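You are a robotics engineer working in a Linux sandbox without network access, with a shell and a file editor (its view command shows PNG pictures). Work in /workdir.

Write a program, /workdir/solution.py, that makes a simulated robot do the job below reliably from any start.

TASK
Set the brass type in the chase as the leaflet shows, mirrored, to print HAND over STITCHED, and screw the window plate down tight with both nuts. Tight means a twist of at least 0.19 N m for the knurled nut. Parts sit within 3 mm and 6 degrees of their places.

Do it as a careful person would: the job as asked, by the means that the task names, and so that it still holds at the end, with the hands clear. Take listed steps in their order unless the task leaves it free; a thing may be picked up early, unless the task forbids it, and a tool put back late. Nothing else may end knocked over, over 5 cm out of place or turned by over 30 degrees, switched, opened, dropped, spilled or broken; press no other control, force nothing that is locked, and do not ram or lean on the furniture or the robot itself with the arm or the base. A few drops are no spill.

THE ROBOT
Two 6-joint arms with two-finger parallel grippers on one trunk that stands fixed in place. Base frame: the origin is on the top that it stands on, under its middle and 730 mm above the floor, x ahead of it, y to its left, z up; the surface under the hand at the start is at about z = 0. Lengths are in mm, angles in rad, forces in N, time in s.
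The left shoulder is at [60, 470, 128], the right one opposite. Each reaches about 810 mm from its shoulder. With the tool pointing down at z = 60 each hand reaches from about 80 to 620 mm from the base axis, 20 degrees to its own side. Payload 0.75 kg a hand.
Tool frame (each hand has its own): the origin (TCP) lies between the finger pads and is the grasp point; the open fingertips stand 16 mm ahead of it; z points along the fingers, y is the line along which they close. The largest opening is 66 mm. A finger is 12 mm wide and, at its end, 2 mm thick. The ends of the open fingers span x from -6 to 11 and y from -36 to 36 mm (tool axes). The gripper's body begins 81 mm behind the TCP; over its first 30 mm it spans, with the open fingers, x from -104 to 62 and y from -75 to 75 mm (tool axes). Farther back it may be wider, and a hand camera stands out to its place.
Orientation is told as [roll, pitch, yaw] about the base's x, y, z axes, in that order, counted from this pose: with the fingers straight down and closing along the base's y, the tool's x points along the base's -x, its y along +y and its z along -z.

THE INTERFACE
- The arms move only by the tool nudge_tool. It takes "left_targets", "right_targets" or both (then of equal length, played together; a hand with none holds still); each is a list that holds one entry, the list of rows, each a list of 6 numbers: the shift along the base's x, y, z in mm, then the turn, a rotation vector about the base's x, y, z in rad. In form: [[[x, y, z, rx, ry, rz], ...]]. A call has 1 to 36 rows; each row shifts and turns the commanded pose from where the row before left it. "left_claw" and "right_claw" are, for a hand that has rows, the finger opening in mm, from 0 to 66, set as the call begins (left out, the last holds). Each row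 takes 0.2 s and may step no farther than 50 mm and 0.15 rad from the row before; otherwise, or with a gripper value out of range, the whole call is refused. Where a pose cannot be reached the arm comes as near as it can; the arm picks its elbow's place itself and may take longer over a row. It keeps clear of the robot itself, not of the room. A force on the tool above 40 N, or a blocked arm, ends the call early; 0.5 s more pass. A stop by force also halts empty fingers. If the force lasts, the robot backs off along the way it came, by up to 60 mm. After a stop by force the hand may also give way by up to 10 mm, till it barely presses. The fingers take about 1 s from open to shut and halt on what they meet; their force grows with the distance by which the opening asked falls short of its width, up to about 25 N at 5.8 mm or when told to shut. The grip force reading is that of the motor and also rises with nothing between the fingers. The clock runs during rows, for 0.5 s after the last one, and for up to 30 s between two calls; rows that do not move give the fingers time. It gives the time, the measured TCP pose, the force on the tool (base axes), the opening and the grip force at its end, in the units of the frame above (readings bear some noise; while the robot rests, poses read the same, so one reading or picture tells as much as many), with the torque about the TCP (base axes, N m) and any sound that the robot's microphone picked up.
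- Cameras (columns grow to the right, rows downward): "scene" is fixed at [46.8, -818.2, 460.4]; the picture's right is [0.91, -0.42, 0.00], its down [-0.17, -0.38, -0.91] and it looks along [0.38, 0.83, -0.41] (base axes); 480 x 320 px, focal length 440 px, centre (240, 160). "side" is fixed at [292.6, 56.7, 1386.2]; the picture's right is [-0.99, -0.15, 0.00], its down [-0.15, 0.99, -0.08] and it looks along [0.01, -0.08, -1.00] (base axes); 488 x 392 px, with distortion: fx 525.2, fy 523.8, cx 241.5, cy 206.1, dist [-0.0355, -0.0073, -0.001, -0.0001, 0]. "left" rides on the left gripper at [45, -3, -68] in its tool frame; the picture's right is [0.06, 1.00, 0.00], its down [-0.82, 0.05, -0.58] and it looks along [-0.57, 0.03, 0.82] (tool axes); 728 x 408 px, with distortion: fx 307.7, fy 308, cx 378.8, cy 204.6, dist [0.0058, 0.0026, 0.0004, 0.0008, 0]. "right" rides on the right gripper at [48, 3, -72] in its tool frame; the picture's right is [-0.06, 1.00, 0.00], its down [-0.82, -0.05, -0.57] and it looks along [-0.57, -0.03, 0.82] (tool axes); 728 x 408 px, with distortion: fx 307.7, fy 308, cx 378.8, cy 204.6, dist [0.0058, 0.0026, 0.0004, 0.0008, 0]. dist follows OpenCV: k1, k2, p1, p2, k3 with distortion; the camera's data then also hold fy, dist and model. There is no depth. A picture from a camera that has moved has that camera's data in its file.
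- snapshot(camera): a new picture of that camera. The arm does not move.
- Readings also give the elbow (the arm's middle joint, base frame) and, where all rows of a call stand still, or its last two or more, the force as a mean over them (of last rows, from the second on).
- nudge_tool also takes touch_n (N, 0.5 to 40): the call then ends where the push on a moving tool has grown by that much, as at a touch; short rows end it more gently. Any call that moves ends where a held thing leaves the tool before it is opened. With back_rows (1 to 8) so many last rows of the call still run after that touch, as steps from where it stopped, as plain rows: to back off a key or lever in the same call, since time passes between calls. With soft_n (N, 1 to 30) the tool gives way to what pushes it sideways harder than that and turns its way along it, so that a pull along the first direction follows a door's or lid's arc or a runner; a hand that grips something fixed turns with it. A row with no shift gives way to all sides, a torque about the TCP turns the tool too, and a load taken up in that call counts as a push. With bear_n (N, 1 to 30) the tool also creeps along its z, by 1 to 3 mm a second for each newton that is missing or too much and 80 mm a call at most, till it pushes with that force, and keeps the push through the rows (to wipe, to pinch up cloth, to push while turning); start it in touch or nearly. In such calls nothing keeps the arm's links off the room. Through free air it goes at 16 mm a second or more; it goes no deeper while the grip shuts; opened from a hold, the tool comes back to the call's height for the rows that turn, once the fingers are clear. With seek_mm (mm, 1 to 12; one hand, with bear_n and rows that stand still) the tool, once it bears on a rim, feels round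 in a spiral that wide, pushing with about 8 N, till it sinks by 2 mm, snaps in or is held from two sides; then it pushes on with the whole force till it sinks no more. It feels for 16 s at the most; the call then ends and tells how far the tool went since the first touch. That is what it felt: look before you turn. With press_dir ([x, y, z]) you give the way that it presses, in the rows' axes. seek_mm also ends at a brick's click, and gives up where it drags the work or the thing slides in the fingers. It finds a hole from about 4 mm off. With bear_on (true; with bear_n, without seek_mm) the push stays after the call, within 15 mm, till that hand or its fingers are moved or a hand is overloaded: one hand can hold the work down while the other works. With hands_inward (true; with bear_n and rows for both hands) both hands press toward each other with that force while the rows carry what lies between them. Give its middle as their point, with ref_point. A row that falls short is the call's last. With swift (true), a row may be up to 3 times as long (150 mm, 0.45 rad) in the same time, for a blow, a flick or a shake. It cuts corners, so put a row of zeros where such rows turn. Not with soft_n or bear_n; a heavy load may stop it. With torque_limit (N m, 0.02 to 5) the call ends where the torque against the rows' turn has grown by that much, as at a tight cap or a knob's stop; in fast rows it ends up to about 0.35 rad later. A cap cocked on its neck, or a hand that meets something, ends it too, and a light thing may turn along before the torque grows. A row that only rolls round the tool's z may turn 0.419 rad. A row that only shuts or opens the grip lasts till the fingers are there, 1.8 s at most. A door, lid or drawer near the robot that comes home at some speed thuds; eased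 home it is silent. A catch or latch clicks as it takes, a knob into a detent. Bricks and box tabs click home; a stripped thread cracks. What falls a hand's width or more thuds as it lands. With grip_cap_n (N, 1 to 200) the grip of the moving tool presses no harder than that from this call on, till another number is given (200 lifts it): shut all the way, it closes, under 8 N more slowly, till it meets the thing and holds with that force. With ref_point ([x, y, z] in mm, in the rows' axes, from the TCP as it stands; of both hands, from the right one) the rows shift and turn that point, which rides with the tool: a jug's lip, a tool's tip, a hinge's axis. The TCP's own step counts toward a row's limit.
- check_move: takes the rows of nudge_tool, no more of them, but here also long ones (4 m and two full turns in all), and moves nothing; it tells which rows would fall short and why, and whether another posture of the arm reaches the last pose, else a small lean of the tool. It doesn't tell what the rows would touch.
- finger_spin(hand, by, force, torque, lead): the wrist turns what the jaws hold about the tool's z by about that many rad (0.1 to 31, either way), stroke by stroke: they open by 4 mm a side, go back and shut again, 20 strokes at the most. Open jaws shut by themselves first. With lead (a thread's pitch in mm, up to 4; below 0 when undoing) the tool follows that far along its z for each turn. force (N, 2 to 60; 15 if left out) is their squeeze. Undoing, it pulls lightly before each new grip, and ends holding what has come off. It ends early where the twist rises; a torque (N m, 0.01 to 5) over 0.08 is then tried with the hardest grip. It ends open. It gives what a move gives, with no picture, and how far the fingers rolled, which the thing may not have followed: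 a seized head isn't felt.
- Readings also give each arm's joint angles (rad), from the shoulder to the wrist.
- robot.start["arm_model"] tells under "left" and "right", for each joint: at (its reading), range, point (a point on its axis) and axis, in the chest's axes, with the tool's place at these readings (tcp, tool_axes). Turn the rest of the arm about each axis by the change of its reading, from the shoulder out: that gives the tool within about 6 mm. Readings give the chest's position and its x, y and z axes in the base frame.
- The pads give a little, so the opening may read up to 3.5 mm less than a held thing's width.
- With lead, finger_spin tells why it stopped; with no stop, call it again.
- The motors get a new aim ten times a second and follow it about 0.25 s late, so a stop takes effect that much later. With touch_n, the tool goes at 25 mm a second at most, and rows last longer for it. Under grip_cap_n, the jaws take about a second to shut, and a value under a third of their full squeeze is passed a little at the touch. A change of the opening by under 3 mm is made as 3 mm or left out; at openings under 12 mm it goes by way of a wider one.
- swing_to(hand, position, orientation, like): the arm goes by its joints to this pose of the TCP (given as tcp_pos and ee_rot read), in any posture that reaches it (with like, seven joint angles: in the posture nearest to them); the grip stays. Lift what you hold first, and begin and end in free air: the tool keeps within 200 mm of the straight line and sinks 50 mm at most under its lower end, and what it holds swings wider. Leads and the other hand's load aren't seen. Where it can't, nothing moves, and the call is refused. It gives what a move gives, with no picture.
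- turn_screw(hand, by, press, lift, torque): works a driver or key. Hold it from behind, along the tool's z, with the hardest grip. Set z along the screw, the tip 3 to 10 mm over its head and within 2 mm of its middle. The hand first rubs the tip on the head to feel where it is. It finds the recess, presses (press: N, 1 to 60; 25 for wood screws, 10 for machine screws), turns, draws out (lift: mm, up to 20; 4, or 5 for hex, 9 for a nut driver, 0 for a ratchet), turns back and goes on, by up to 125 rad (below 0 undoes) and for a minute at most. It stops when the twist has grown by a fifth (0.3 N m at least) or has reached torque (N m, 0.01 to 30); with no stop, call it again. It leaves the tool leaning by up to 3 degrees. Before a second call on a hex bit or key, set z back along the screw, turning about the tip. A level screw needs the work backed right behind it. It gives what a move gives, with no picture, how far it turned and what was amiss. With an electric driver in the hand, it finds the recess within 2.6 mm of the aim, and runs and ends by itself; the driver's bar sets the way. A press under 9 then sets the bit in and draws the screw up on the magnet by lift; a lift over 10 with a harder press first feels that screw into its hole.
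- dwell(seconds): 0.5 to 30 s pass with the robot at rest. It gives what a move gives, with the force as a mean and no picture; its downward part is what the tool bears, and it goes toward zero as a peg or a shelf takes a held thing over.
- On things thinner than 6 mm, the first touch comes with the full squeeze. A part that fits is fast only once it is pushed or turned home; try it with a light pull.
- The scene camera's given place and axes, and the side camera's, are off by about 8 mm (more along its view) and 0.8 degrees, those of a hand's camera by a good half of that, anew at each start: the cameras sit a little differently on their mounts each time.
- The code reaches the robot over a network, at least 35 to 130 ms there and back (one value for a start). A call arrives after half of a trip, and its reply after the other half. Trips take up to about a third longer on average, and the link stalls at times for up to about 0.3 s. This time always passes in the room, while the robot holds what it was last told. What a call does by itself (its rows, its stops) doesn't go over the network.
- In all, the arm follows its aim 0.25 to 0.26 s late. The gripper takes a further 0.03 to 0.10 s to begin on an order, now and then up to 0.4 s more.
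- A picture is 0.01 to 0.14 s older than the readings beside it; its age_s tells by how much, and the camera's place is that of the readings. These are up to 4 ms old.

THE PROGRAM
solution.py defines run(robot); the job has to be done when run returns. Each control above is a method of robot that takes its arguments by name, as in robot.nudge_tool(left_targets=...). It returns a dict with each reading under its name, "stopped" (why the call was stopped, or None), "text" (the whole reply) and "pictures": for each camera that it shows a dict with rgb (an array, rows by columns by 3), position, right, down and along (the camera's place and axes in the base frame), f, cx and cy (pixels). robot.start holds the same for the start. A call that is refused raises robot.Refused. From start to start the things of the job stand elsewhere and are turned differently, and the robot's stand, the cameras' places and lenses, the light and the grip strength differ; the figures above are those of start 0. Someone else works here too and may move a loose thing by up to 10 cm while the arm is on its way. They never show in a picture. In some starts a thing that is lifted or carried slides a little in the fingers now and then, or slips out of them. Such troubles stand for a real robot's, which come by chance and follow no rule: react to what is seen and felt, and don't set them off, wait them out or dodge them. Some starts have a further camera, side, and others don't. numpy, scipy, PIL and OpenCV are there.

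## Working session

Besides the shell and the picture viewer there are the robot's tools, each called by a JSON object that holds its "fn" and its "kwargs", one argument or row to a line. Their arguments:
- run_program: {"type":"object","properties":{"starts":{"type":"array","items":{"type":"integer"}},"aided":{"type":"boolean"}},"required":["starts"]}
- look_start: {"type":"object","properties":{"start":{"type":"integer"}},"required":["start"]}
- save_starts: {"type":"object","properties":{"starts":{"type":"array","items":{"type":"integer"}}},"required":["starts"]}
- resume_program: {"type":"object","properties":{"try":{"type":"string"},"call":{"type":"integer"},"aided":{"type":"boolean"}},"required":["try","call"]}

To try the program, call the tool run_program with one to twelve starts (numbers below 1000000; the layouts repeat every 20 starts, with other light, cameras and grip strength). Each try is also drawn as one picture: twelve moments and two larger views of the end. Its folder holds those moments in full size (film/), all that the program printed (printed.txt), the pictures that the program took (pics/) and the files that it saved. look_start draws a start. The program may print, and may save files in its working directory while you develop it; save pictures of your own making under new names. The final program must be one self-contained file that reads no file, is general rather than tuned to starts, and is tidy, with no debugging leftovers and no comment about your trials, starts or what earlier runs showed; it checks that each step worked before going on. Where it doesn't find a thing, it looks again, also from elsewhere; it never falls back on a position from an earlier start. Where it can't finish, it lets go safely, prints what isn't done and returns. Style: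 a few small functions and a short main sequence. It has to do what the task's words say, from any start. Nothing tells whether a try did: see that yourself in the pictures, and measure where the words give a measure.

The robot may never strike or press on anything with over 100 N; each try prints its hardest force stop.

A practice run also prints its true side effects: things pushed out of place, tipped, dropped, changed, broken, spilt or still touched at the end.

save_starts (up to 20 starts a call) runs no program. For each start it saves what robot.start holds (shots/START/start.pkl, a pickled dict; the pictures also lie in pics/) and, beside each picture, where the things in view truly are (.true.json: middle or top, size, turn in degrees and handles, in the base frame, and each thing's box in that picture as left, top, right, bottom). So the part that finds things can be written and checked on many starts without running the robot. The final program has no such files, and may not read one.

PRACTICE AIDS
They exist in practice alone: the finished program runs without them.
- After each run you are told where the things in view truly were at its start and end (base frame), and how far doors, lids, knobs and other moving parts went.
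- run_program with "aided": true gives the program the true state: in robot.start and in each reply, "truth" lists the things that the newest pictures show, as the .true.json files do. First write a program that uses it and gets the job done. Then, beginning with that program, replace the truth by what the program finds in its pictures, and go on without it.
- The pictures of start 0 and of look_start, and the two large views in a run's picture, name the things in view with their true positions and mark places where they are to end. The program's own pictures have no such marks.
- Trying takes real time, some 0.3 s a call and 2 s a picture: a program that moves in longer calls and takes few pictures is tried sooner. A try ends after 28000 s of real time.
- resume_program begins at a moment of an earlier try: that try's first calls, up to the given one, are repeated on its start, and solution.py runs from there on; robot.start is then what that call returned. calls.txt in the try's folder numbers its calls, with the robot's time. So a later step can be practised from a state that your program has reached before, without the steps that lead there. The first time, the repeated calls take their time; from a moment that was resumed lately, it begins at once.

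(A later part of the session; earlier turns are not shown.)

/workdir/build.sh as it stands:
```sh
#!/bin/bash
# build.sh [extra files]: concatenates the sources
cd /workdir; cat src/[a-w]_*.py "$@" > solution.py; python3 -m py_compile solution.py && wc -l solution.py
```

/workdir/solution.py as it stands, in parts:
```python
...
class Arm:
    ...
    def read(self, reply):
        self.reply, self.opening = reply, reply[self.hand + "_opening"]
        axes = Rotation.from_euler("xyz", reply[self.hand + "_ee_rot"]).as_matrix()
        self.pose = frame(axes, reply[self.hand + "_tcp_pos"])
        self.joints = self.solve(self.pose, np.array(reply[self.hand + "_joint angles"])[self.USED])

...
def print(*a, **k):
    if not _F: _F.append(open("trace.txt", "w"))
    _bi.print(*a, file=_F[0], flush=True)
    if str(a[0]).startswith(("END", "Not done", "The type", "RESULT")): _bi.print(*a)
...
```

```bash
cd /workdir && cat runs/050_start69/trace.txt | cut -c1-220 | head -70; ./build.sh; cp -r src src_051
```

```text
restored 17 left ['nut [ 134 -184   20    0] 1.00', 'nut [123  35  20   4] 0.90']
== nut 17  t=658 view 0 real 2 cpu 1
   TEXT 659.4 None ['left hand out of reach, approached as far as the arm can: row 2 (row 2: joint 5 at its end (1 is at the shoulder); short by 9.0 mm and 0.0 rad)']
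  sight v0 nut [ 134 -184   20    0] 1.00 -> nut [ 127 -188   22    3] 1.00
  pick right skew 0.0 cost 0.20 direct 1 lean None op 40 x [-5.5  8.4  0.3] z [-0.2 -0.5 10. ]
   held v4 op 23.9 off [-1.7 -0.   0.2 -0.4  0.3 -0.1]
    v5 [  9.2   7.6  44.1   0.4  -2.  -91.4] q 0.76 0.72/384 C [244.6  60.7  35.7 -88.5] F [-2 -6 -2]
    v6 [ -2.5   2.5  13.6  -0.1  -0.2 -90.1] q 0.79 0.76/327 C [242.8  59.8  36.2 -88.2] F [ 0  0 -3]
    v7 [  0.1   0.4  12.7   0.2   0.4 -89.9] q 0.82 0.72/298 C [242.2  59.8  36.1 -88.1] F [ 3  6 -1]
    v8 [  0.4   0.8   6.9   0.4  -0.  -89.5] q 0.72 0.75/289 C [241.9  59.5  36.  -88.2] F [-1 -2 14]
    v9 None q 0.00 0.76/319 C [242.   59.4  36.1 -88.2] F [ 0 -2 -1]
    v10 None q 0.00 0.79/297 C [242.1  59.1  36.  -88.2] F [ 2  6 -1]
   NUT v10 h 6.3 -> 6.9 fit [-0.7  0.4  6.7 -0.1  1.   0. ] q 0.79/99 hand [ 0.1  1.2 15.   0.2 -0.3 -0.1]
     stroke op 25.5
    v11 None q 0.00 0.78/308 C [241.5  59.2  35.9 -88. ] F [2 4 0]
   NUT v11 h 6.0 -> 6.2 fit [-0.8  0.4  6.  -0.2  0.7  0. ] q 0.81/104 hand [ 0.3 -0.3 16.7  0.3  0.2 -0.3]
     stroke op 24.3
    v12 None q 0.00 0.78/311 C [241.6  58.9  36.1 -88. ] F [-1  0  0]
   NUT v12 h 5.3 -> 5.2 fit [-0.8  0.2  5.  -0.   1.4  0.1] q 0.83/106 hand [ 0.4 -0.9 17.2  0.1 -0.1 -0. ]
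     stroke op 24.3
    v13 None q 0.00 0.77/303 C [241.5  59.4  36.1 -88. ] F [ 0 -1 -1]
   NUT v13 h 4.3 -> 4.2 fit [-0.8  0.4  4.1 -0.   0.5  0. ] q 0.78/98 hand [ 0.6 -0.1 16.8 -0.   0.1 -0. ]
     stroke op 24.3
    v14 None q 0.00 0.77/311 C [242.   59.7  35.9 -88.1] F [-1 -2 -1]
   NUT v14 h 3.3 -> 3.4 fit [-0.9  0.5  3.4 -0.1  0.6  0. ] q 0.78/101 hand [ 0.4 -0.9 18.  -0.1  0.2  0.1]
     stroke op 24.3
    v15 None q 0.00 0.76/297 C [241.6  59.3  36.2 -88. ] F [-1 -2  0]
   NUT v15 h 2.5 -> 2.4 fit [-0.9  0.5  2.4  0.   0.5  0. ] q 0.76/96 hand [ 1.1  0.9 15.2  0.1 -0.1 -0.1]
     stroke op 24.3
    v16 None q 0.00 0.77/309 C [242.   59.1  36.  -88.1] F [-1 -2  0]
    v17 None q 0.00 0.76/283 C [241.5  59.2  35.9 -88.1] F [2 4 0]
   NUT v17 h 1.5 -> 1.6 fit [-1.   0.4  1.6 -0.2  0.5  0. ] q 0.77/99 hand [ 3.1  0.9 14.7  0.3  0.2  0.4]
     TIGHTEN 0.33 True op 23.9 -1.03:0.10 -1.10:0.12 -1.16:0.15 -1.22:0.20 -1.28:0.24 -1.33:0.26 -1.39:0.33 -1.45:0.41
RESULT count 18
   TROUBLE None
END t=796 calls 96 views 18 real 257 cpu 6 mem 238
1801 solution.py
```

View /workdir/runs/050_start69/film.png

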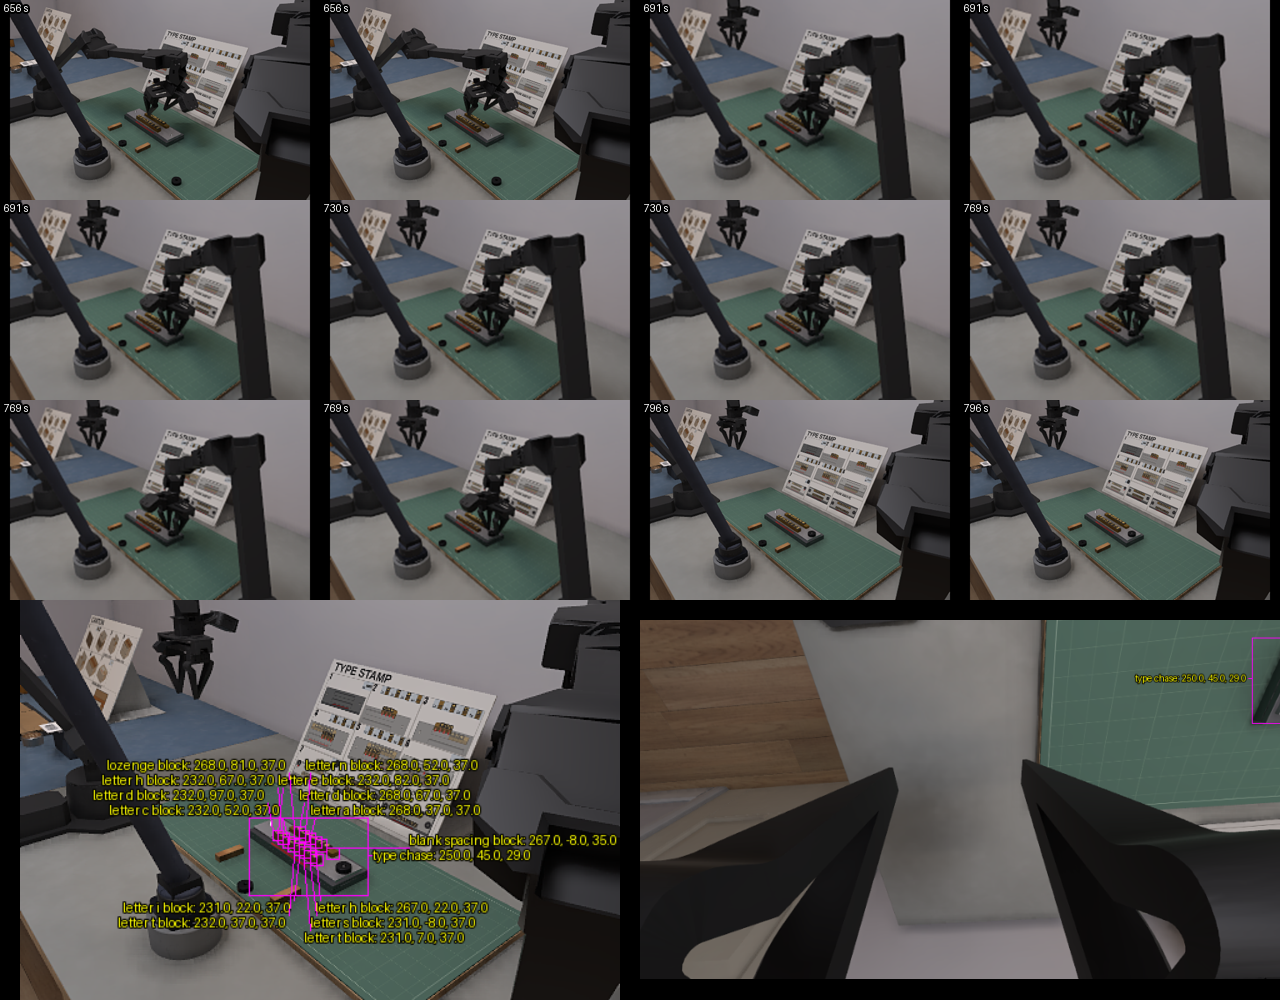

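```bash
cd /workdir && python3 -m py_compile solution.py && awk '{ if (length($0) > m) m = length($0) } END { print "longest", m }' solution.py && grep -n "print(\|open(\|pickle\|truth" solution.py; python3 - <<'E'
import ast,re
s=open('/workdir/solution.py').read()
t=ast.parse(s)
names=[n.name for n in ast.walk(t) if isinstance(n,(ast.FunctionDef,ast.ClassDef))]
for n in t.body:
    if isinstance(n,ast.Assign):
        for x in n.targets:
            names+=[y.id for y in ast.walk(x) if isinstance(y,ast.Name)]
print([n for n in names if len(re.findall(r'\b'+n+r'\b',s))<2])
E
```

```text
longest 128
1597:    roll_open(arm, arm.winding(bench.chase @ seat))
1617:def roll_open(arm, angle):
1668:            roll_open(arm, UNWOUND)
1797:        print("The type is set and both nuts are tight.")
1799:        print(f"Not done: {reason}. Still to mount: {', '.join(title(name) for name in PARTS[bench.count:])}.")
['run', 'GOLD', 'GREEN']
```

{"fn": "run_program", "kwargs": {
  "starts": [76,77,78,79,80,81,82,83,84,85,86,87]
}}

```text
start 76: the program ran to its end; ended at 1845 s after 1676 calls; force stops 0; side effects: none; picture: runs/051_start76/film.png
truly, at the start (base frame, mm): type chase middle [425.0, 28.0, 29.0], turned -106.0 degrees; letter a block middle [413.0, 364.0, 27.0], turned 27.0 degrees; letter c block middle [483.0, 296.0, 27.0], turned -76.0 degrees; letter d block middle [316.0, 158.0, 27.0], turned 68.0 degrees; letter d block middle [356.0, 203.0, 27.0], turned -83.0 degrees; letter e block middle [452.0, 378.0, 27.0], turned -31.0 degrees; letter h block middle [394.0, 317.0, 27.0], turned -135.0 degrees; letter h block middle [296.0, 251.0, 27.0], turned -162.0 degrees; letter i block middle [315.0, 25.0, 27.0], turned -119.0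 degrees; letter n block middle [382.0, -165.0, 27.0], turned 35.0 degrees; letter s block middle [469.0, -128.0, 27.0], turned -46.0 degrees; letter t block middle [387.0, -246.0, 27.0], turned -52.0 degrees; letter t block middle [373.0, -291.0, 27.0], turned -58.0 degrees; blank spacing block middle [425.0, -127.0, 25.0], turned 23.0 degrees; blank spacing block middle [325.0, -164.0, 25.0], turned -90.0 degrees; lozenge block middle [430.0, -252.0, 27.0], turned -128.0 degrees
truly, at the end (base frame, mm): type chase middle [433.0, 23.0, 29.0], turned -108.0 degrees; letter a block middle [448.0, 11.0, 37.0], turned -108.0 degrees; letter c block middle [419.0, 36.0, 37.0], turned -108.0 degrees; letter d block middle [398.0, 118.0, 27.0], turned -27.0 degrees; letter d block middle [456.0, 34.0, 37.0], turned -108.0 degrees; letter e block middle [432.0, 78.0, 37.0], turned -108.0 degrees; letter h block middle [423.0, 51.0, 37.0], turned 72.0 degrees; letter h block middle [444.0, -4.0, 37.0], turned 72.0 degrees; letter i block middle [409.0, 7.0, 37.0], turned -108.0 degrees; letter n block middle [362.0, 42.0, 27.0], turned 123.0 degrees; letter s block middle [400.0, -21.0, 37.0], turned -108.0 degrees; letter t block middle [405.0, -7.0, 37.0], turned -108.0 degrees; letter t block middle [414.0, 21.0, 37.0], turned -108.0 degrees; blank spacing block middle [434.0, -32.0, 35.0], turned -108.0 degrees; blank spacing block middle [466.0, 65.0, 35.0], turned -108.0 degrees; lozenge block middle [461.0, 49.0, 37.0], turned -108.0 degrees
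The type is set and both nuts are tight.

start 77: the program ran to its end; ended at 994 s after 881 calls; force stops 0; side effects: none; picture: runs/051_start77/film.png
truly, at the start (base frame, mm): type chase middle [238.0, 48.0, 29.0], turned -91.0 degrees; letter a block middle [193.0, 358.0, 27.0], turned 124.0 degrees; letter c block middle [223.0, 302.0, 27.0], turned -45.0 degrees; letter d block middle [232.0, 206.0, 27.0], turned 156.0 degrees; letter d block middle [320.0, 166.0, 27.0], turned -119.0 degrees; letter e block middle [329.0, 276.0, 27.0], turned -37.0 degrees; letter h block middle [256.0, 457.0, 7.0], turned 53.0 degrees; letter h block middle [373.0, 259.0, 27.0], turned -22.0 degrees; letter i block middle [303.0, 52.0, 27.0], turned 161.0 degrees; letter n block middle [324.0, -76.0, 27.0], turned -54.0 degrees; letter s block middle [190.0, -140.0, 27.0], turned 88.0 degrees; letter t block middle [306.0, -249.0, 27.0], turned -123.0 degrees; letter t block middle [324.0, -210.0, 27.0], turned -64.0 degrees; blank spacing block middle [339.0, -159.0, 25.0], turned 163.0 degrees; blank spacing block middle [364.0, -54.0, 25.0], turned -140.0 degrees; lozenge block middle [169.0, -195.0, 27.0], turned 35.0 degrees
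truly, at the end (base frame, mm): type chase middle [240.0, 46.0, 29.0], turned -92.0 degrees; letter a block middle [258.0, 38.0, 37.0], turned -92.0 degrees; letter c block middle [222.0, 53.0, 37.0], turned -92.0 degrees; letter d block middle [224.0, 98.0, 37.0], turned -92.0 degrees; letter d block middle [259.0, 68.0, 37.0], turned -92.0 degrees; letter e block middle [223.0, 83.0, 37.0], turned -92.0 degrees; letter h block middle [223.0, 68.0, 37.0], turned -92.0 degrees; letter h block middle [257.0, 22.0, 37.0], turned -92.0 degrees; letter i block middle [221.0, 23.0, 37.0], turned -92.0 degrees; letter n block middle [258.0, 53.0, 37.0], turned -92.0 degrees; letter s block middle [220.0, -7.0, 37.0], turned -92.0 degrees; letter t block middle [221.0, 8.0, 37.0], turned -92.0 degrees; letter t block middle [222.0, 38.0, 37.0], turned -92.0 degrees; blank spacing block middle [260.0, 98.0, 35.0], turned -92.0 degrees; blank spacing block middle [256.0, -8.0, 35.0], turned 88.0 degrees; lozenge block middle [257.0, 7.0, 37.0], turned -92.0 degrees
The type is set and both nuts are tight.

start 78: the program ran to its end; ended at 883 s after 768 calls; force stops 0; side effects: none; picture: runs/051_start78/film.png
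truly, at the start (base frame, mm): type chase middle [250.0, 38.0, 29.0], turned -92.0 degrees; letter a block middle [365.0, 292.0, 27.0], turned 164.0 degrees; letter c block middle [237.0, 397.0, 12.0], turned -83.0 degrees; letter d block middle [329.0, -52.0, 27.0], turned 85.0 degrees; letter d block middle [389.0, 218.0, 27.0], turned 48.0 degrees; letter e block middle [326.0, 360.0, 27.0], turned 86.0 degrees; letter h block middle [258.0, 296.0, 27.0], turned -154.0 degrees; letter h block middle [338.0, 170.0, 27.0], turned 8.0 degrees; letter i block middle [330.0, 206.0, 27.0], turned -36.0 degrees; letter n block middle [322.0, 53.0, 27.0], turned 8.0 degrees; letter s block middle [215.0, -171.0, 27.0], turned -161.0 degrees; letter t block middle [227.0, -240.0, 27.0], turned -125.0 degrees; letter t block middle [297.0, -291.0, 27.0], turned 156.0 degrees; blank spacing block middle [365.0, 66.0, 25.0], turned 15.0 degrees; blank spacing block middle [315.0, -112.0, 25.0], turned -7.0 degrees; lozenge block middle [212.0, -308.0, 27.0], turned 66.0 degrees
truly, at the end (base frame, mm): type chase middle [249.0, 37.0, 29.0], turned -93.0 degrees; letter a block middle [266.0, 28.0, 37.0], turned -93.0 degrees; letter c block middle [231.0, 45.0, 37.0], turned -93.0 degrees; letter d block middle [268.0, 58.0, 37.0], turned -93.0 degrees; letter d block middle [233.0, 90.0, 37.0], turned -93.0 degrees; letter e block middle [233.0, 75.0, 37.0], turned -93.0 degrees; letter h block middle [232.0, 60.0, 37.0], turned 87.0 degrees; letter h block middle [266.0, 13.0, 37.0], turned 87.0 degrees; letter i block middle [230.0, 15.0, 37.0], turned -93.0 degrees; letter n block middle [267.0, 43.0, 37.0], turned -93.0 degrees; letter s block middle [228.0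, -15.0, 37.0], turned -93.0 degrees; letter t block middle [229.0, 0.0, 37.0], turned -93.0 degrees; letter t block middle [230.0, 30.0, 37.0], turned -93.0 degrees; blank spacing block middle [269.0, 88.0, 35.0], turned -93.0 degrees; blank spacing block middle [264.0, -16.0, 35.0], turned -93.0 degrees; lozenge block middle [268.0, 73.0, 37.0], turned -93.0 degrees
The type is set and both nuts are tight.

start 79: the program ran to its end; ended at 1013 s after 858 calls; force stops 0; side effects: none; picture: runs/051_start79/film.png
truly, at the start (base frame, mm): type chase middle [300.0, -4.0, 29.0], turned -90.0 degrees; letter a block middle [307.0, 266.0, 27.0], turned -22.0 degrees; letter c block middle [309.0, 375.0, 9.0], turned -177.0 degrees; letter d block middle [409.0, 133.0, 27.0], turned 5.0 degrees; letter d block middle [321.0, 144.0, 27.0], turned 162.0 degrees; letter e block middle [419.0, 247.0, 27.0], turned 43.0 degrees; letter h block middle [372.0, 281.0, 27.0], turned -108.0 degrees; letter h block middle [348.0, 198.0, 27.0], turned -73.0 degrees; letter i block middle [269.0, 148.0, 27.0], turned -116.0 degrees; letter n block middle [282.0, -189.0, 27.0], turned 47.0 degrees; letter s block middle [410.0, 22.0, 27.0], turned -147.0 degrees; letter t block middle [249.0, -324.0, 27.0], turned 59.0 degrees; letter t block middle [416.0, -353.0, 27.0], turned 149.0 degrees; blank spacing block middle [388.0, -20.0, 25.0], turned 157.0 degrees; blank spacing block middle [388.0, -173.0, 25.0], turned -56.0 degrees; lozenge block middle [393.0, -235.0, 27.0], turned -58.0 degrees
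truly, at the end (base frame, mm): type chase middle [295.0, -9.0, 29.0], turned -93.0 degrees; letter a block middle [313.0, -17.0, 37.0], turned -93.0 degrees; letter c block middle [277.0, -1.0, 37.0], turned -93.0 degrees; letter d block middle [314.0, 12.0, 37.0], turned -93.0 degrees; letter d block middle [279.0, 45.0, 37.0], turned -93.0 degrees; letter e block middle [279.0, 29.0, 37.0], turned -92.0 degrees; letter h block middle [312.0, -32.0, 37.0], turned -93.0 degrees; letter h block middle [278.0, 14.0, 37.0], turned -92.0 degrees; letter i block middle [276.0, -31.0, 37.0], turned -92.0 degrees; letter n block middle [313.0, -3.0, 37.0], turned -93.0 degrees; letter s block middle [275.0, -61.0, 37.0], turned -92.0 degrees; letter t block middle [275.0, -46.0, 37.0], turned -92.0 degrees; letter t block middle [277.0, -16.0, 37.0], turned -93.0 degrees; blank spacing block middle [310.0, -62.0, 35.0], turned 87.0 degrees; blank spacing block middle [315.0, 42.0, 35.0], turned 88.0 degrees; lozenge block middle [311.0, -47.0, 37.0], turned 87.0 degrees
The type is set and both nuts are tight.

start 80: the program ran to its end; ended at 1175 s after 1013 calls; force stops 0; side effects: none; picture: runs/051_start80/film.png
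truly, at the start (base frame, mm): type chase middle [337.0, -60.0, 29.0], turned -91.0 degrees; letter a block middle [290.0, 284.0, 27.0], turned 79.0 degrees; letter c block middle [426.0, 287.0, 27.0], turned 152.0 degrees; letter d block middle [344.0, 149.0, 27.0], turned 27.0 degrees; letter d block middle [458.0, -35.0, 27.0], turned 97.0 degrees; letter e block middle [338.0, 267.0, 27.0], turned 74.0 degrees; letter h block middle [454.0, 221.0, 27.0], turned 38.0 degrees; letter h block middle [459.0, 134.0, 27.0], turned -179.0 degrees; letter i block middle [400.0, 153.0, 27.0], turned 56.0 degrees; letter n block middle [457.0, -105.0, 27.0], turned 82.0 degrees; letter s block middle [291.0, -241.0, 27.0], turned 60.0 degrees; letter t block middle [382.0, -405.0, 27.0], turned 31.0 degrees; letter t block middle [384.0, -343.0, 27.0], turned -80.0 degrees; blank spacing block middle [421.0, -116.0, 25.0], turned -124.0 degrees; blank spacing block middle [451.0, -243.0, 25.0], turned -134.0 degrees; lozenge block middle [427.0, -363.0, 27.0], turned -58.0 degrees
truly, at the end (base frame, mm): type chase middle [348.0, -67.0, 29.0], turned -94.0 degrees; letter a block middle [365.0, -76.0, 37.0], turned -94.0 degrees; letter c block middle [331.0, -59.0, 37.0], turned -94.0 degrees; letter d block middle [334.0, -13.0, 37.0], turned -94.0 degrees; letter d block middle [368.0, -47.0, 37.0], turned -94.0 degrees; letter e block middle [333.0, -29.0, 37.0], turned -94.0 degrees; letter h block middle [332.0, -44.0, 37.0], turned -94.0 degrees; letter h block middle [364.0, -91.0, 37.0], turned -94.0 degrees; letter i block middle [328.0, -88.0, 37.0], turned 86.0 degrees; letter n block middle [366.0, -61.0, 37.0], turned -94.0 degrees; letter s block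 middle [326.0, -118.0, 37.0], turned -94.0 degrees; letter t block middle [329.0, -74.0, 37.0], turned -94.0 degrees; letter t block middle [327.0, -103.0, 37.0], turned -94.0 degrees; blank spacing block middle [362.0, -121.0, 35.0], turned 86.0 degrees; blank spacing block middle [370.0, -16.0, 35.0], turned 86.0 degrees; lozenge block middle [369.0, -32.0, 37.0], turned -94.0 degrees
The type is set and both nuts are tight.

start 81: the program ran to its end; ended at 1684 s after 1395 calls; force stops 2, the hardest at 50 N; side effects: none; picture: runs/051_start81/film.png
truly, at the start (base frame, mm): type chase middle [300.0, -4.0, 29.0], turned -90.0 degrees; letter a block middle [414.0, 265.0, 27.0], turned 107.0 degrees; letter c block middle [242.0, 284.0, 27.0], turned -156.0 degrees; letter d block middle [374.0, -6.0, 27.0], turned 148.0 degrees; letter d block middle [258.0, 191.0, 27.0], turned 98.0 degrees; letter e block middle [413.0, 301.0, 27.0], turned 127.0 degrees; letter h block middle [294.0, 218.0, 27.0], turned 82.0 degrees; letter h block middle [376.0, -46.0, 27.0], turned -68.0 degrees; letter i block middle [294.0, 151.0, 27.0], turned 131.0 degrees; letter n block middle [422.0, -223.0, 27.0], turned -173.0 degrees; letter s block middle [428.0, -170.0, 27.0], turned -23.0 degrees; letter t block middle [293.0, -275.0, 27.0], turned -15.0 degrees; letter t block middle [365.0, -310.0, 27.0], turned -113.0 degrees; blank spacing block middle [350.0, -214.0, 25.0], turned 33.0 degrees; blank spacing block middle [372.0, -168.0, 25.0], turned 114.0 degrees; lozenge block middle [378.0, -269.0, 27.0], turned 139.0 degrees
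truly, at the end (base frame, mm): type chase middle [296.0, 2.0, 29.0], turned -93.0 degrees; letter a block middle [314.0, -7.0, 37.0], turned -93.0 degrees; letter c block middle [279.0, 10.0, 37.0], turned -93.0 degrees; letter d block middle [316.0, 23.0, 37.0], turned -93.0 degrees; letter d block middle [282.0, 56.0, 37.0], turned -93.0 degrees; letter e block middle [281.0, 40.0, 37.0], turned -93.0 degrees; letter h block middle [280.0, 25.0, 37.0], turned 87.0 degrees; letter h block middle [313.0, -22.0, 37.0], turned 87.0 degrees; letter i block middle [277.0, -20.0, 37.0], turned 87.0 degrees; letter n block middle [315.0, 8.0, 37.0], turned -93.0 degrees; letter s block middle [276.0, -50.0, 37.0], turned -93.0 degrees; letter t block middle [278.0, -5.0, 37.0], turned -93.0 degrees; letter t block middle [277.0, -35.0, 37.0], turned -93.0 degrees; blank spacing block middle [311.0, -52.0, 35.0], turned -93.0 degrees; blank spacing block middle [318.0, 54.0, 35.0], turned -93.0 degrees; lozenge block middle [312.0, -37.0, 37.0], turned 87.0 degrees
The type is set and both nuts are tight.

start 82: the program ran to its end; ended at 1400 s after 1038 calls; force stops 0; side effects: none; picture: runs/051_start82/film.png
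truly, at the start (base frame, mm): type chase middle [250.0, 46.0, 29.0], turned -90.0 degrees; letter a block middle [239.0, 294.0, 27.0], turned 102.0 degrees; letter c block middle [346.0, 305.0, 27.0], turned 70.0 degrees; letter d block middle [350.0, 258.0, 27.0], turned -167.0 degrees; letter d block middle [192.0, 234.0, 27.0], turned 21.0 degrees; letter e block middle [203.0, 424.0, 7.0], turned -103.0 degrees; letter h block middle [187.0, 394.0, 27.0], turned -148.0 degrees; letter h block middle [379.0, 176.0, 27.0], turned 8.0 degrees; letter i block middle [317.0, 28.0, 27.0], turned 173.0 degrees; letter n block middle [327.0, -105.0, 27.0], turned 70.0 degrees; letter s block middle [376.0, -118.0, 27.0], turned -177.0 degrees; letter t block middle [316.0, -289.0, 27.0], turned 3.0 degrees; letter t block middle [332.0, -229.0, 27.0], turned 40.0 degrees; blank spacing block middle [189.0, -162.0, 25.0], turned -80.0 degrees; blank spacing block middle [348.0, 122.0, 25.0], turned 136.0 degrees; lozenge block middle [235.0, -188.0, 27.0], turned -123.0 degrees
truly, at the end (base frame, mm): type chase middle [250.0, 45.0, 29.0], turned -90.0 degrees; letter a block middle [268.0, 37.0, 37.0], turned -90.0 degrees; letter c block middle [346.0, 305.0, 27.0], turned 70.0 degrees; letter d block middle [269.0, 67.0, 37.0], turned -91.0 degrees; letter d block middle [342.0, 143.0, 24.0], turned 150.0 degrees; letter e block middle [203.0, 424.0, 7.0], turned -103.0 degrees; letter h block middle [268.0, 22.0, 37.0], turned -90.0 degrees; letter h block middle [332.0, 82.0, 27.0], turned -151.0 degrees; letter i block middle [317.0, 28.0, 27.0], turned 173.0 degrees; letter n block middle [268.0, 52.0, 37.0], turned -90.0 degrees; letter s block middle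 [376.0, -118.0, 27.0], turned -177.0 degrees; letter t block middle [316.0, -289.0, 27.0], turned 3.0 degrees; letter t block middle [332.0, -229.0, 27.0], turned 40.0 degrees; blank spacing block middle [268.0, -7.0, 35.0], turned 90.0 degrees; blank spacing block middle [277.0, 198.0, 24.0], turned -60.0 degrees; lozenge block middle [269.0, 7.0, 37.0], turned 90.0 degrees
Not done: the blank could not be put in. Still to mount: blank, S block, T block, I block, T block, C block, H block, E block, D block, plate, nut, nut.

start 83: the program ran to its end; ended at 1011 s after 857 calls; force stops 0; side effects: none; picture: runs/051_start83/film.png
truly, at the start (base frame, mm): type chase middle [302.0, -2.0, 29.0], turned -90.0 degrees; letter a block middle [300.0, 296.0, 27.0], turned 116.0 degrees; letter c block middle [242.0, 278.0, 27.0], turned -12.0 degrees; letter d block middle [426.0, 1.0, 27.0], turned -55.0 degrees; letter d block middle [387.0, 212.0, 27.0], turned -133.0 degrees; letter e block middle [366.0, 253.0, 27.0], turned -3.0 degrees; letter h block middle [386.0, 319.0, 27.0], turned -171.0 degrees; letter h block middle [428.0, 80.0, 27.0], turned -45.0 degrees; letter i block middle [433.0, 123.0, 27.0], turned -24.0 degrees; letter n block middle [412.0, -208.0, 27.0], turned -90.0 degrees; letter s block middle [244.0, -184.0, 27.0], turned -154.0 degrees; letter t block middle [284.0, -278.0, 27.0], turned 159.0 degrees; letter t block middle [432.0, -313.0, 27.0], turned 18.0 degrees; blank spacing block middle [376.0, -15.0, 25.0], turned 118.0 degrees; blank spacing block middle [425.0, -124.0, 25.0], turned 63.0 degrees; lozenge block middle [383.0, -305.0, 27.0], turned -128.0 degrees
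truly, at the end (base frame, mm): type chase middle [300.0, -5.0, 29.0], turned -91.0 degrees; letter a block middle [318.0, -13.0, 37.0], turned -91.0 degrees; letter c block middle [282.0, 2.0, 37.0], turned -91.0 degrees; letter d block middle [319.0, 16.0, 37.0], turned -91.0 degrees; letter d block middle [283.0, 48.0, 37.0], turned -91.0 degrees; letter e block middle [283.0, 32.0, 37.0], turned -91.0 degrees; letter h block middle [283.0, 17.0, 37.0], turned 89.0 degrees; letter h block middle [318.0, -28.0, 37.0], turned -91.0 degrees; letter i block middle [282.0, -27.0, 37.0], turned -91.0 degrees; letter n block middle [318.0, 2.0, 37.0], turned -91.0 degrees; letter s block middle [281.0, -57.0, 37.0], turned -91.0 degrees; letter t block middle [281.0, -42.0, 37.0], turned -91.0 degrees; letter t block middle [282.0, -13.0, 37.0], turned -91.0 degrees; blank spacing block middle [317.0, -58.0, 35.0], turned -91.0 degrees; blank spacing block middle [319.0, 46.0, 35.0], turned -91.0 degrees; lozenge block middle [319.0, 31.0, 37.0], turned 89.0 degrees
The type is set and both nuts are tight.

start 84: the program ran to its end; ended at 481 s after 397 calls; force stops 0; side effects: none; picture: runs/051_start84/film.png
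truly, at the start (base frame, mm): type chase middle [250.0, 46.0, 29.0], turned -90.0 degrees; letter a block middle [254.0, 375.0, 27.0], turned -90.0 degrees; letter c block middle [310.0, 282.0, 27.0], turned -136.0 degrees; letter d block middle [365.0, 225.0, 27.0], turned -54.0 degrees; letter d block middle [321.0, 139.0, 27.0], turned -101.0 degrees; letter e block middle [292.0, 424.0, 9.0], turned -169.0 degrees; letter h block middle [366.0, 277.0, 27.0], turned 24.0 degrees; letter h block middle [187.0, 259.0, 27.0], turned 123.0 degrees; letter i block middle [339.0, 76.0, 27.0], turned -172.0 degrees; letter n block middle [330.0, -146.0, 27.0], turned 17.0 degrees; letter s block middle [314.0, -33.0, 27.0], turned 74.0 degrees; letter t block middle [384.0, -213.0, 27.0], turned -138.0 degrees; letter t block middle [363.0, -296.0, 27.0], turned -47.0 degrees; blank spacing block middle [378.0, -7.0, 25.0], turned 22.0 degrees; blank spacing block middle [210.0, -112.0, 25.0], turned 71.0 degrees; lozenge block middle [282.0, -274.0, 27.0], turned 1.0 degrees
truly, at the end (base frame, mm): type chase middle [250.0, 46.0, 29.0], turned -90.0 degrees; letter a block middle [268.0, 38.0, 37.0], turned -90.0 degrees; letter c block middle [310.0, 282.0, 27.0], turned -136.0 degrees; letter d block middle [365.0, 225.0, 27.0], turned -54.0 degrees; letter d block middle [321.0, 139.0, 27.0], turned -101.0 degrees; letter e block middle [341.0, 8.0, 27.0], turned 35.0 degrees; letter h block middle [366.0, 277.0, 27.0], turned 24.0 degrees; letter h block middle [268.0, 23.0, 37.0], turned 90.0 degrees; letter i block middle [339.0, 76.0, 27.0], turned -172.0 degrees; letter n block middle [266.0, 55.0, 40.0], turned -93.0 degrees; letter s block middle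 [314.0, -33.0, 27.0], turned 74.0 degrees; letter t block middle [384.0, -213.0, 27.0], turned -138.0 degrees; letter t block middle [363.0, -296.0, 27.0], turned -47.0 degrees; blank spacing block middle [268.0, -7.0, 35.0], turned -90.0 degrees; blank spacing block middle [210.0, -112.0, 25.0], turned 71.0 degrees; lozenge block middle [268.0, 8.0, 37.0], turned -90.0 degrees
Not done: the N block was not found within reach. Still to mount: N block, D block, lozenge, blank, S block, T block, I block, T block, C block, H block, E block, D block, plate, nut, nut.

start 85: the program ran to its end; ended at 1368 s after 1276 calls; force stops 0; side effects: none; picture: runs/051_start85/film.png
truly, at the start (base frame, mm): type chase middle [250.0, 46.0, 29.0], turned -90.0 degrees; letter a block middle [320.0, 343.0, 27.0], turned 20.0 degrees; letter c block middle [276.0, 272.0, 27.0], turned -116.0 degrees; letter d block middle [313.0, 52.0, 27.0], turned 144.0 degrees; letter d block middle [210.0, 245.0, 27.0], turned 139.0 degrees; letter e block middle [270.0, 341.0, 27.0], turned 36.0 degrees; letter h block middle [289.0, 424.0, 9.0], turned -139.0 degrees; letter h block middle [320.0, 264.0, 27.0], turned -68.0 degrees; letter i block middle [343.0, 231.0, 27.0], turned 85.0 degrees; letter n block middle [372.0, 7.0, 27.0], turned 159.0 degrees; letter s block middle [285.0, -171.0, 27.0], turned -90.0 degrees; letter t block middle [287.0, -273.0, 27.0], turned 140.0 degrees; letter t block middle [247.0, -263.0, 27.0], turned -114.0 degrees; blank spacing block middle [317.0, -99.0, 25.0], turned -167.0 degrees; blank spacing block middle [350.0, -142.0, 25.0], turned 65.0 degrees; lozenge block middle [168.0, -326.0, 7.0], turned -106.0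 degrees
truly, at the end (base frame, mm): type chase middle [249.0, 44.0, 29.0], turned -91.0 degrees; letter a block middle [267.0, 35.0, 37.0], turned -91.0 degrees; letter c block middle [231.0, 50.0, 37.0], turned -91.0 degrees; letter d block middle [231.0, 96.0, 37.0], turned -91.0 degrees; letter d block middle [267.0, 65.0, 37.0], turned -91.0 degrees; letter e block middle [231.0, 80.0, 37.0], turned -91.0 degrees; letter h block middle [231.0, 65.0, 37.0], turned -91.0 degrees; letter h block middle [267.0, 20.0, 37.0], turned -91.0 degrees; letter i block middle [231.0, 21.0, 37.0], turned 89.0 degrees; letter n block middle [267.0, 50.0, 37.0], turned 89.0 degrees; letter s block middle [230.0, -9.0, 37.0], turned -91.0 degrees; letter t block middle [231.0, 35.0, 37.0], turned -91.0 degrees; letter t block middle [230.0, 6.0, 37.0], turned -91.0 degrees; blank spacing block middle [266.0, -9.0, 35.0], turned 89.0 degrees; blank spacing block middle [267.0, 95.0, 35.0], turned 89.0 degrees; lozenge block middle [267.0, 80.0, 37.0], turned -91.0 degrees
The type is set and both nuts are tight.

start 86: the program ran to its end; ended at 961 s after 840 calls; force stops 0; side effects: none; picture: runs/051_start86/film.png
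truly, at the start (base frame, mm): type chase middle [250.0, 46.0, 29.0], turned -90.0 degrees; letter a block middle [302.0, 390.0, 27.0], turned -23.0 degrees; letter c block middle [219.0, 291.0, 27.0], turned 129.0 degrees; letter d block middle [326.0, 190.0, 27.0], turned 12.0 degrees; letter d block middle [353.0, 79.0, 27.0], turned 91.0 degrees; letter e block middle [208.0, 332.0, 27.0], turned -62.0 degrees; letter h block middle [345.0, 286.0, 27.0], turned 69.0 degrees; letter h block middle [376.0, 35.0, 27.0], turned 135.0 degrees; letter i block middle [259.0, 212.0, 27.0], turned 44.0 degrees; letter n block middle [372.0, -159.0, 27.0], turned 109.0 degrees; letter s block middle [377.0, 115.0, 27.0], turned 135.0 degrees; letter t block middle [357.0, -231.0, 27.0], turned -123.0 degrees; letter t block middle [347.0, -316.0, 12.0], turned -86.0 degrees; blank spacing block middle [377.0, -2.0, 25.0], turned -10.0 degrees; blank spacing block middle [330.0, 118.0, 25.0], turned -133.0 degrees; lozenge block middle [268.0, -182.0, 27.0], turned 63.0 degrees
truly, at the end (base frame, mm): type chase middle [250.0, 45.0, 29.0], turned -90.0 degrees; letter a block middle [268.0, 37.0, 37.0], turned -90.0 degrees; letter c block middle [232.0, 52.0, 37.0], turned -90.0 degrees; letter d block middle [232.0, 97.0, 37.0], turned -90.0 degrees; letter d block middle [268.0, 67.0, 37.0], turned -90.0 degrees; letter e block middle [232.0, 82.0, 37.0], turned -90.0 degrees; letter h block middle [268.0, 22.0, 37.0], turned 90.0 degrees; letter h block middle [232.0, 67.0, 37.0], turned 90.0 degrees; letter i block middle [232.0, 22.0, 37.0], turned 90.0 degrees; letter n block middle [268.0, 52.0, 37.0], turned -90.0 degrees; letter s block middle [232.0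, -8.0, 37.0], turned -90.0 degrees; letter t block middle [232.0, 7.0, 37.0], turned -90.0 degrees; blank spacing block middle [268.0, -8.0, 35.0], turned -90.0 degrees; blank spacing block middle [268.0, 97.0, 35.0], turned -89.0 degrees; lozenge block middle [268.0, 7.0, 37.0], turned -90.0 degrees; lozenge block middle [268.0, 82.0, 37.0], turned -90.0 degrees
The type is set and both nuts are tight.

start 87: the program ran to its end; ended at 1494 s after 1350 calls; force stops 0; side effects: none; picture: runs/051_start87/film.png
truly, at the start (base frame, mm): type chase middle [250.0, 46.0, 29.0], turned -90.0 degrees; letter a block middle [337.0, 268.0, 27.0], turned -32.0 degrees; letter c block middle [337.0, 336.0, 27.0], turned -133.0 degrees; letter d block middle [318.0, 164.0, 27.0], turned -122.0 degrees; letter d block middle [310.0, 210.0, 27.0], turned 37.0 degrees; letter e block middle [359.0, 375.0, 27.0], turned 169.0 degrees; letter h block middle [183.0, 423.0, 7.0], turned 79.0 degrees; letter h block middle [219.0, 223.0, 27.0], turned -139.0 degrees; letter i block middle [368.0, 230.0, 27.0], turned 9.0 degrees; letter n block middle [376.0, -86.0, 27.0], turned 107.0 degrees; letter s block middle [358.0, -151.0, 27.0], turned 124.0 degrees; letter t block middle [385.0, -226.0, 27.0], turned 28.0 degrees; letter t block middle [199.0, -248.0, 27.0], turned 165.0 degrees; blank spacing block middle [366.0, -29.0, 25.0], turned -20.0 degrees; blank spacing block middle [220.0, -127.0, 25.0], turned 170.0 degrees; lozenge block middle [329.0, -331.0, 9.0], turned -68.0 degrees
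truly, at the end (base frame, mm): type chase middle [251.0, 47.0, 29.0], turned -92.0 degrees; letter a block middle [269.0, 39.0, 37.0], turned -92.0 degrees; letter c block middle [234.0, 55.0, 37.0], turned -92.0 degrees; letter d block middle [270.0, 68.0, 37.0], turned -92.0 degrees; letter d block middle [235.0, 99.0, 37.0], turned -92.0 degrees; letter e block middle [235.0, 85.0, 37.0], turned -92.0 degrees; letter h block middle [234.0, 70.0, 37.0], turned 88.0 degrees; letter h block middle [268.0, 24.0, 37.0], turned -92.0 degrees; letter i block middle [232.0, 25.0, 37.0], turned -92.0 degrees; letter n block middle [269.0, 54.0, 37.0], turned -92.0 degrees; letter s block middle [231.0, -5.0, 37.0], turned -92.0 degrees; letter t block middle [233.0, 40.0, 37.0], turned -92.0 degrees; letter t block middle [232.0, 10.0, 37.0], turned -92.0 degrees; blank spacing block middle [267.0, -6.0, 35.0], turned 88.0 degrees; blank spacing block middle [271.0, 98.0, 35.0], turned 88.0 degrees; lozenge block middle [270.0, 83.0, 37.0], turned 88.0 degrees
The type is set and both nuts are tight.
```

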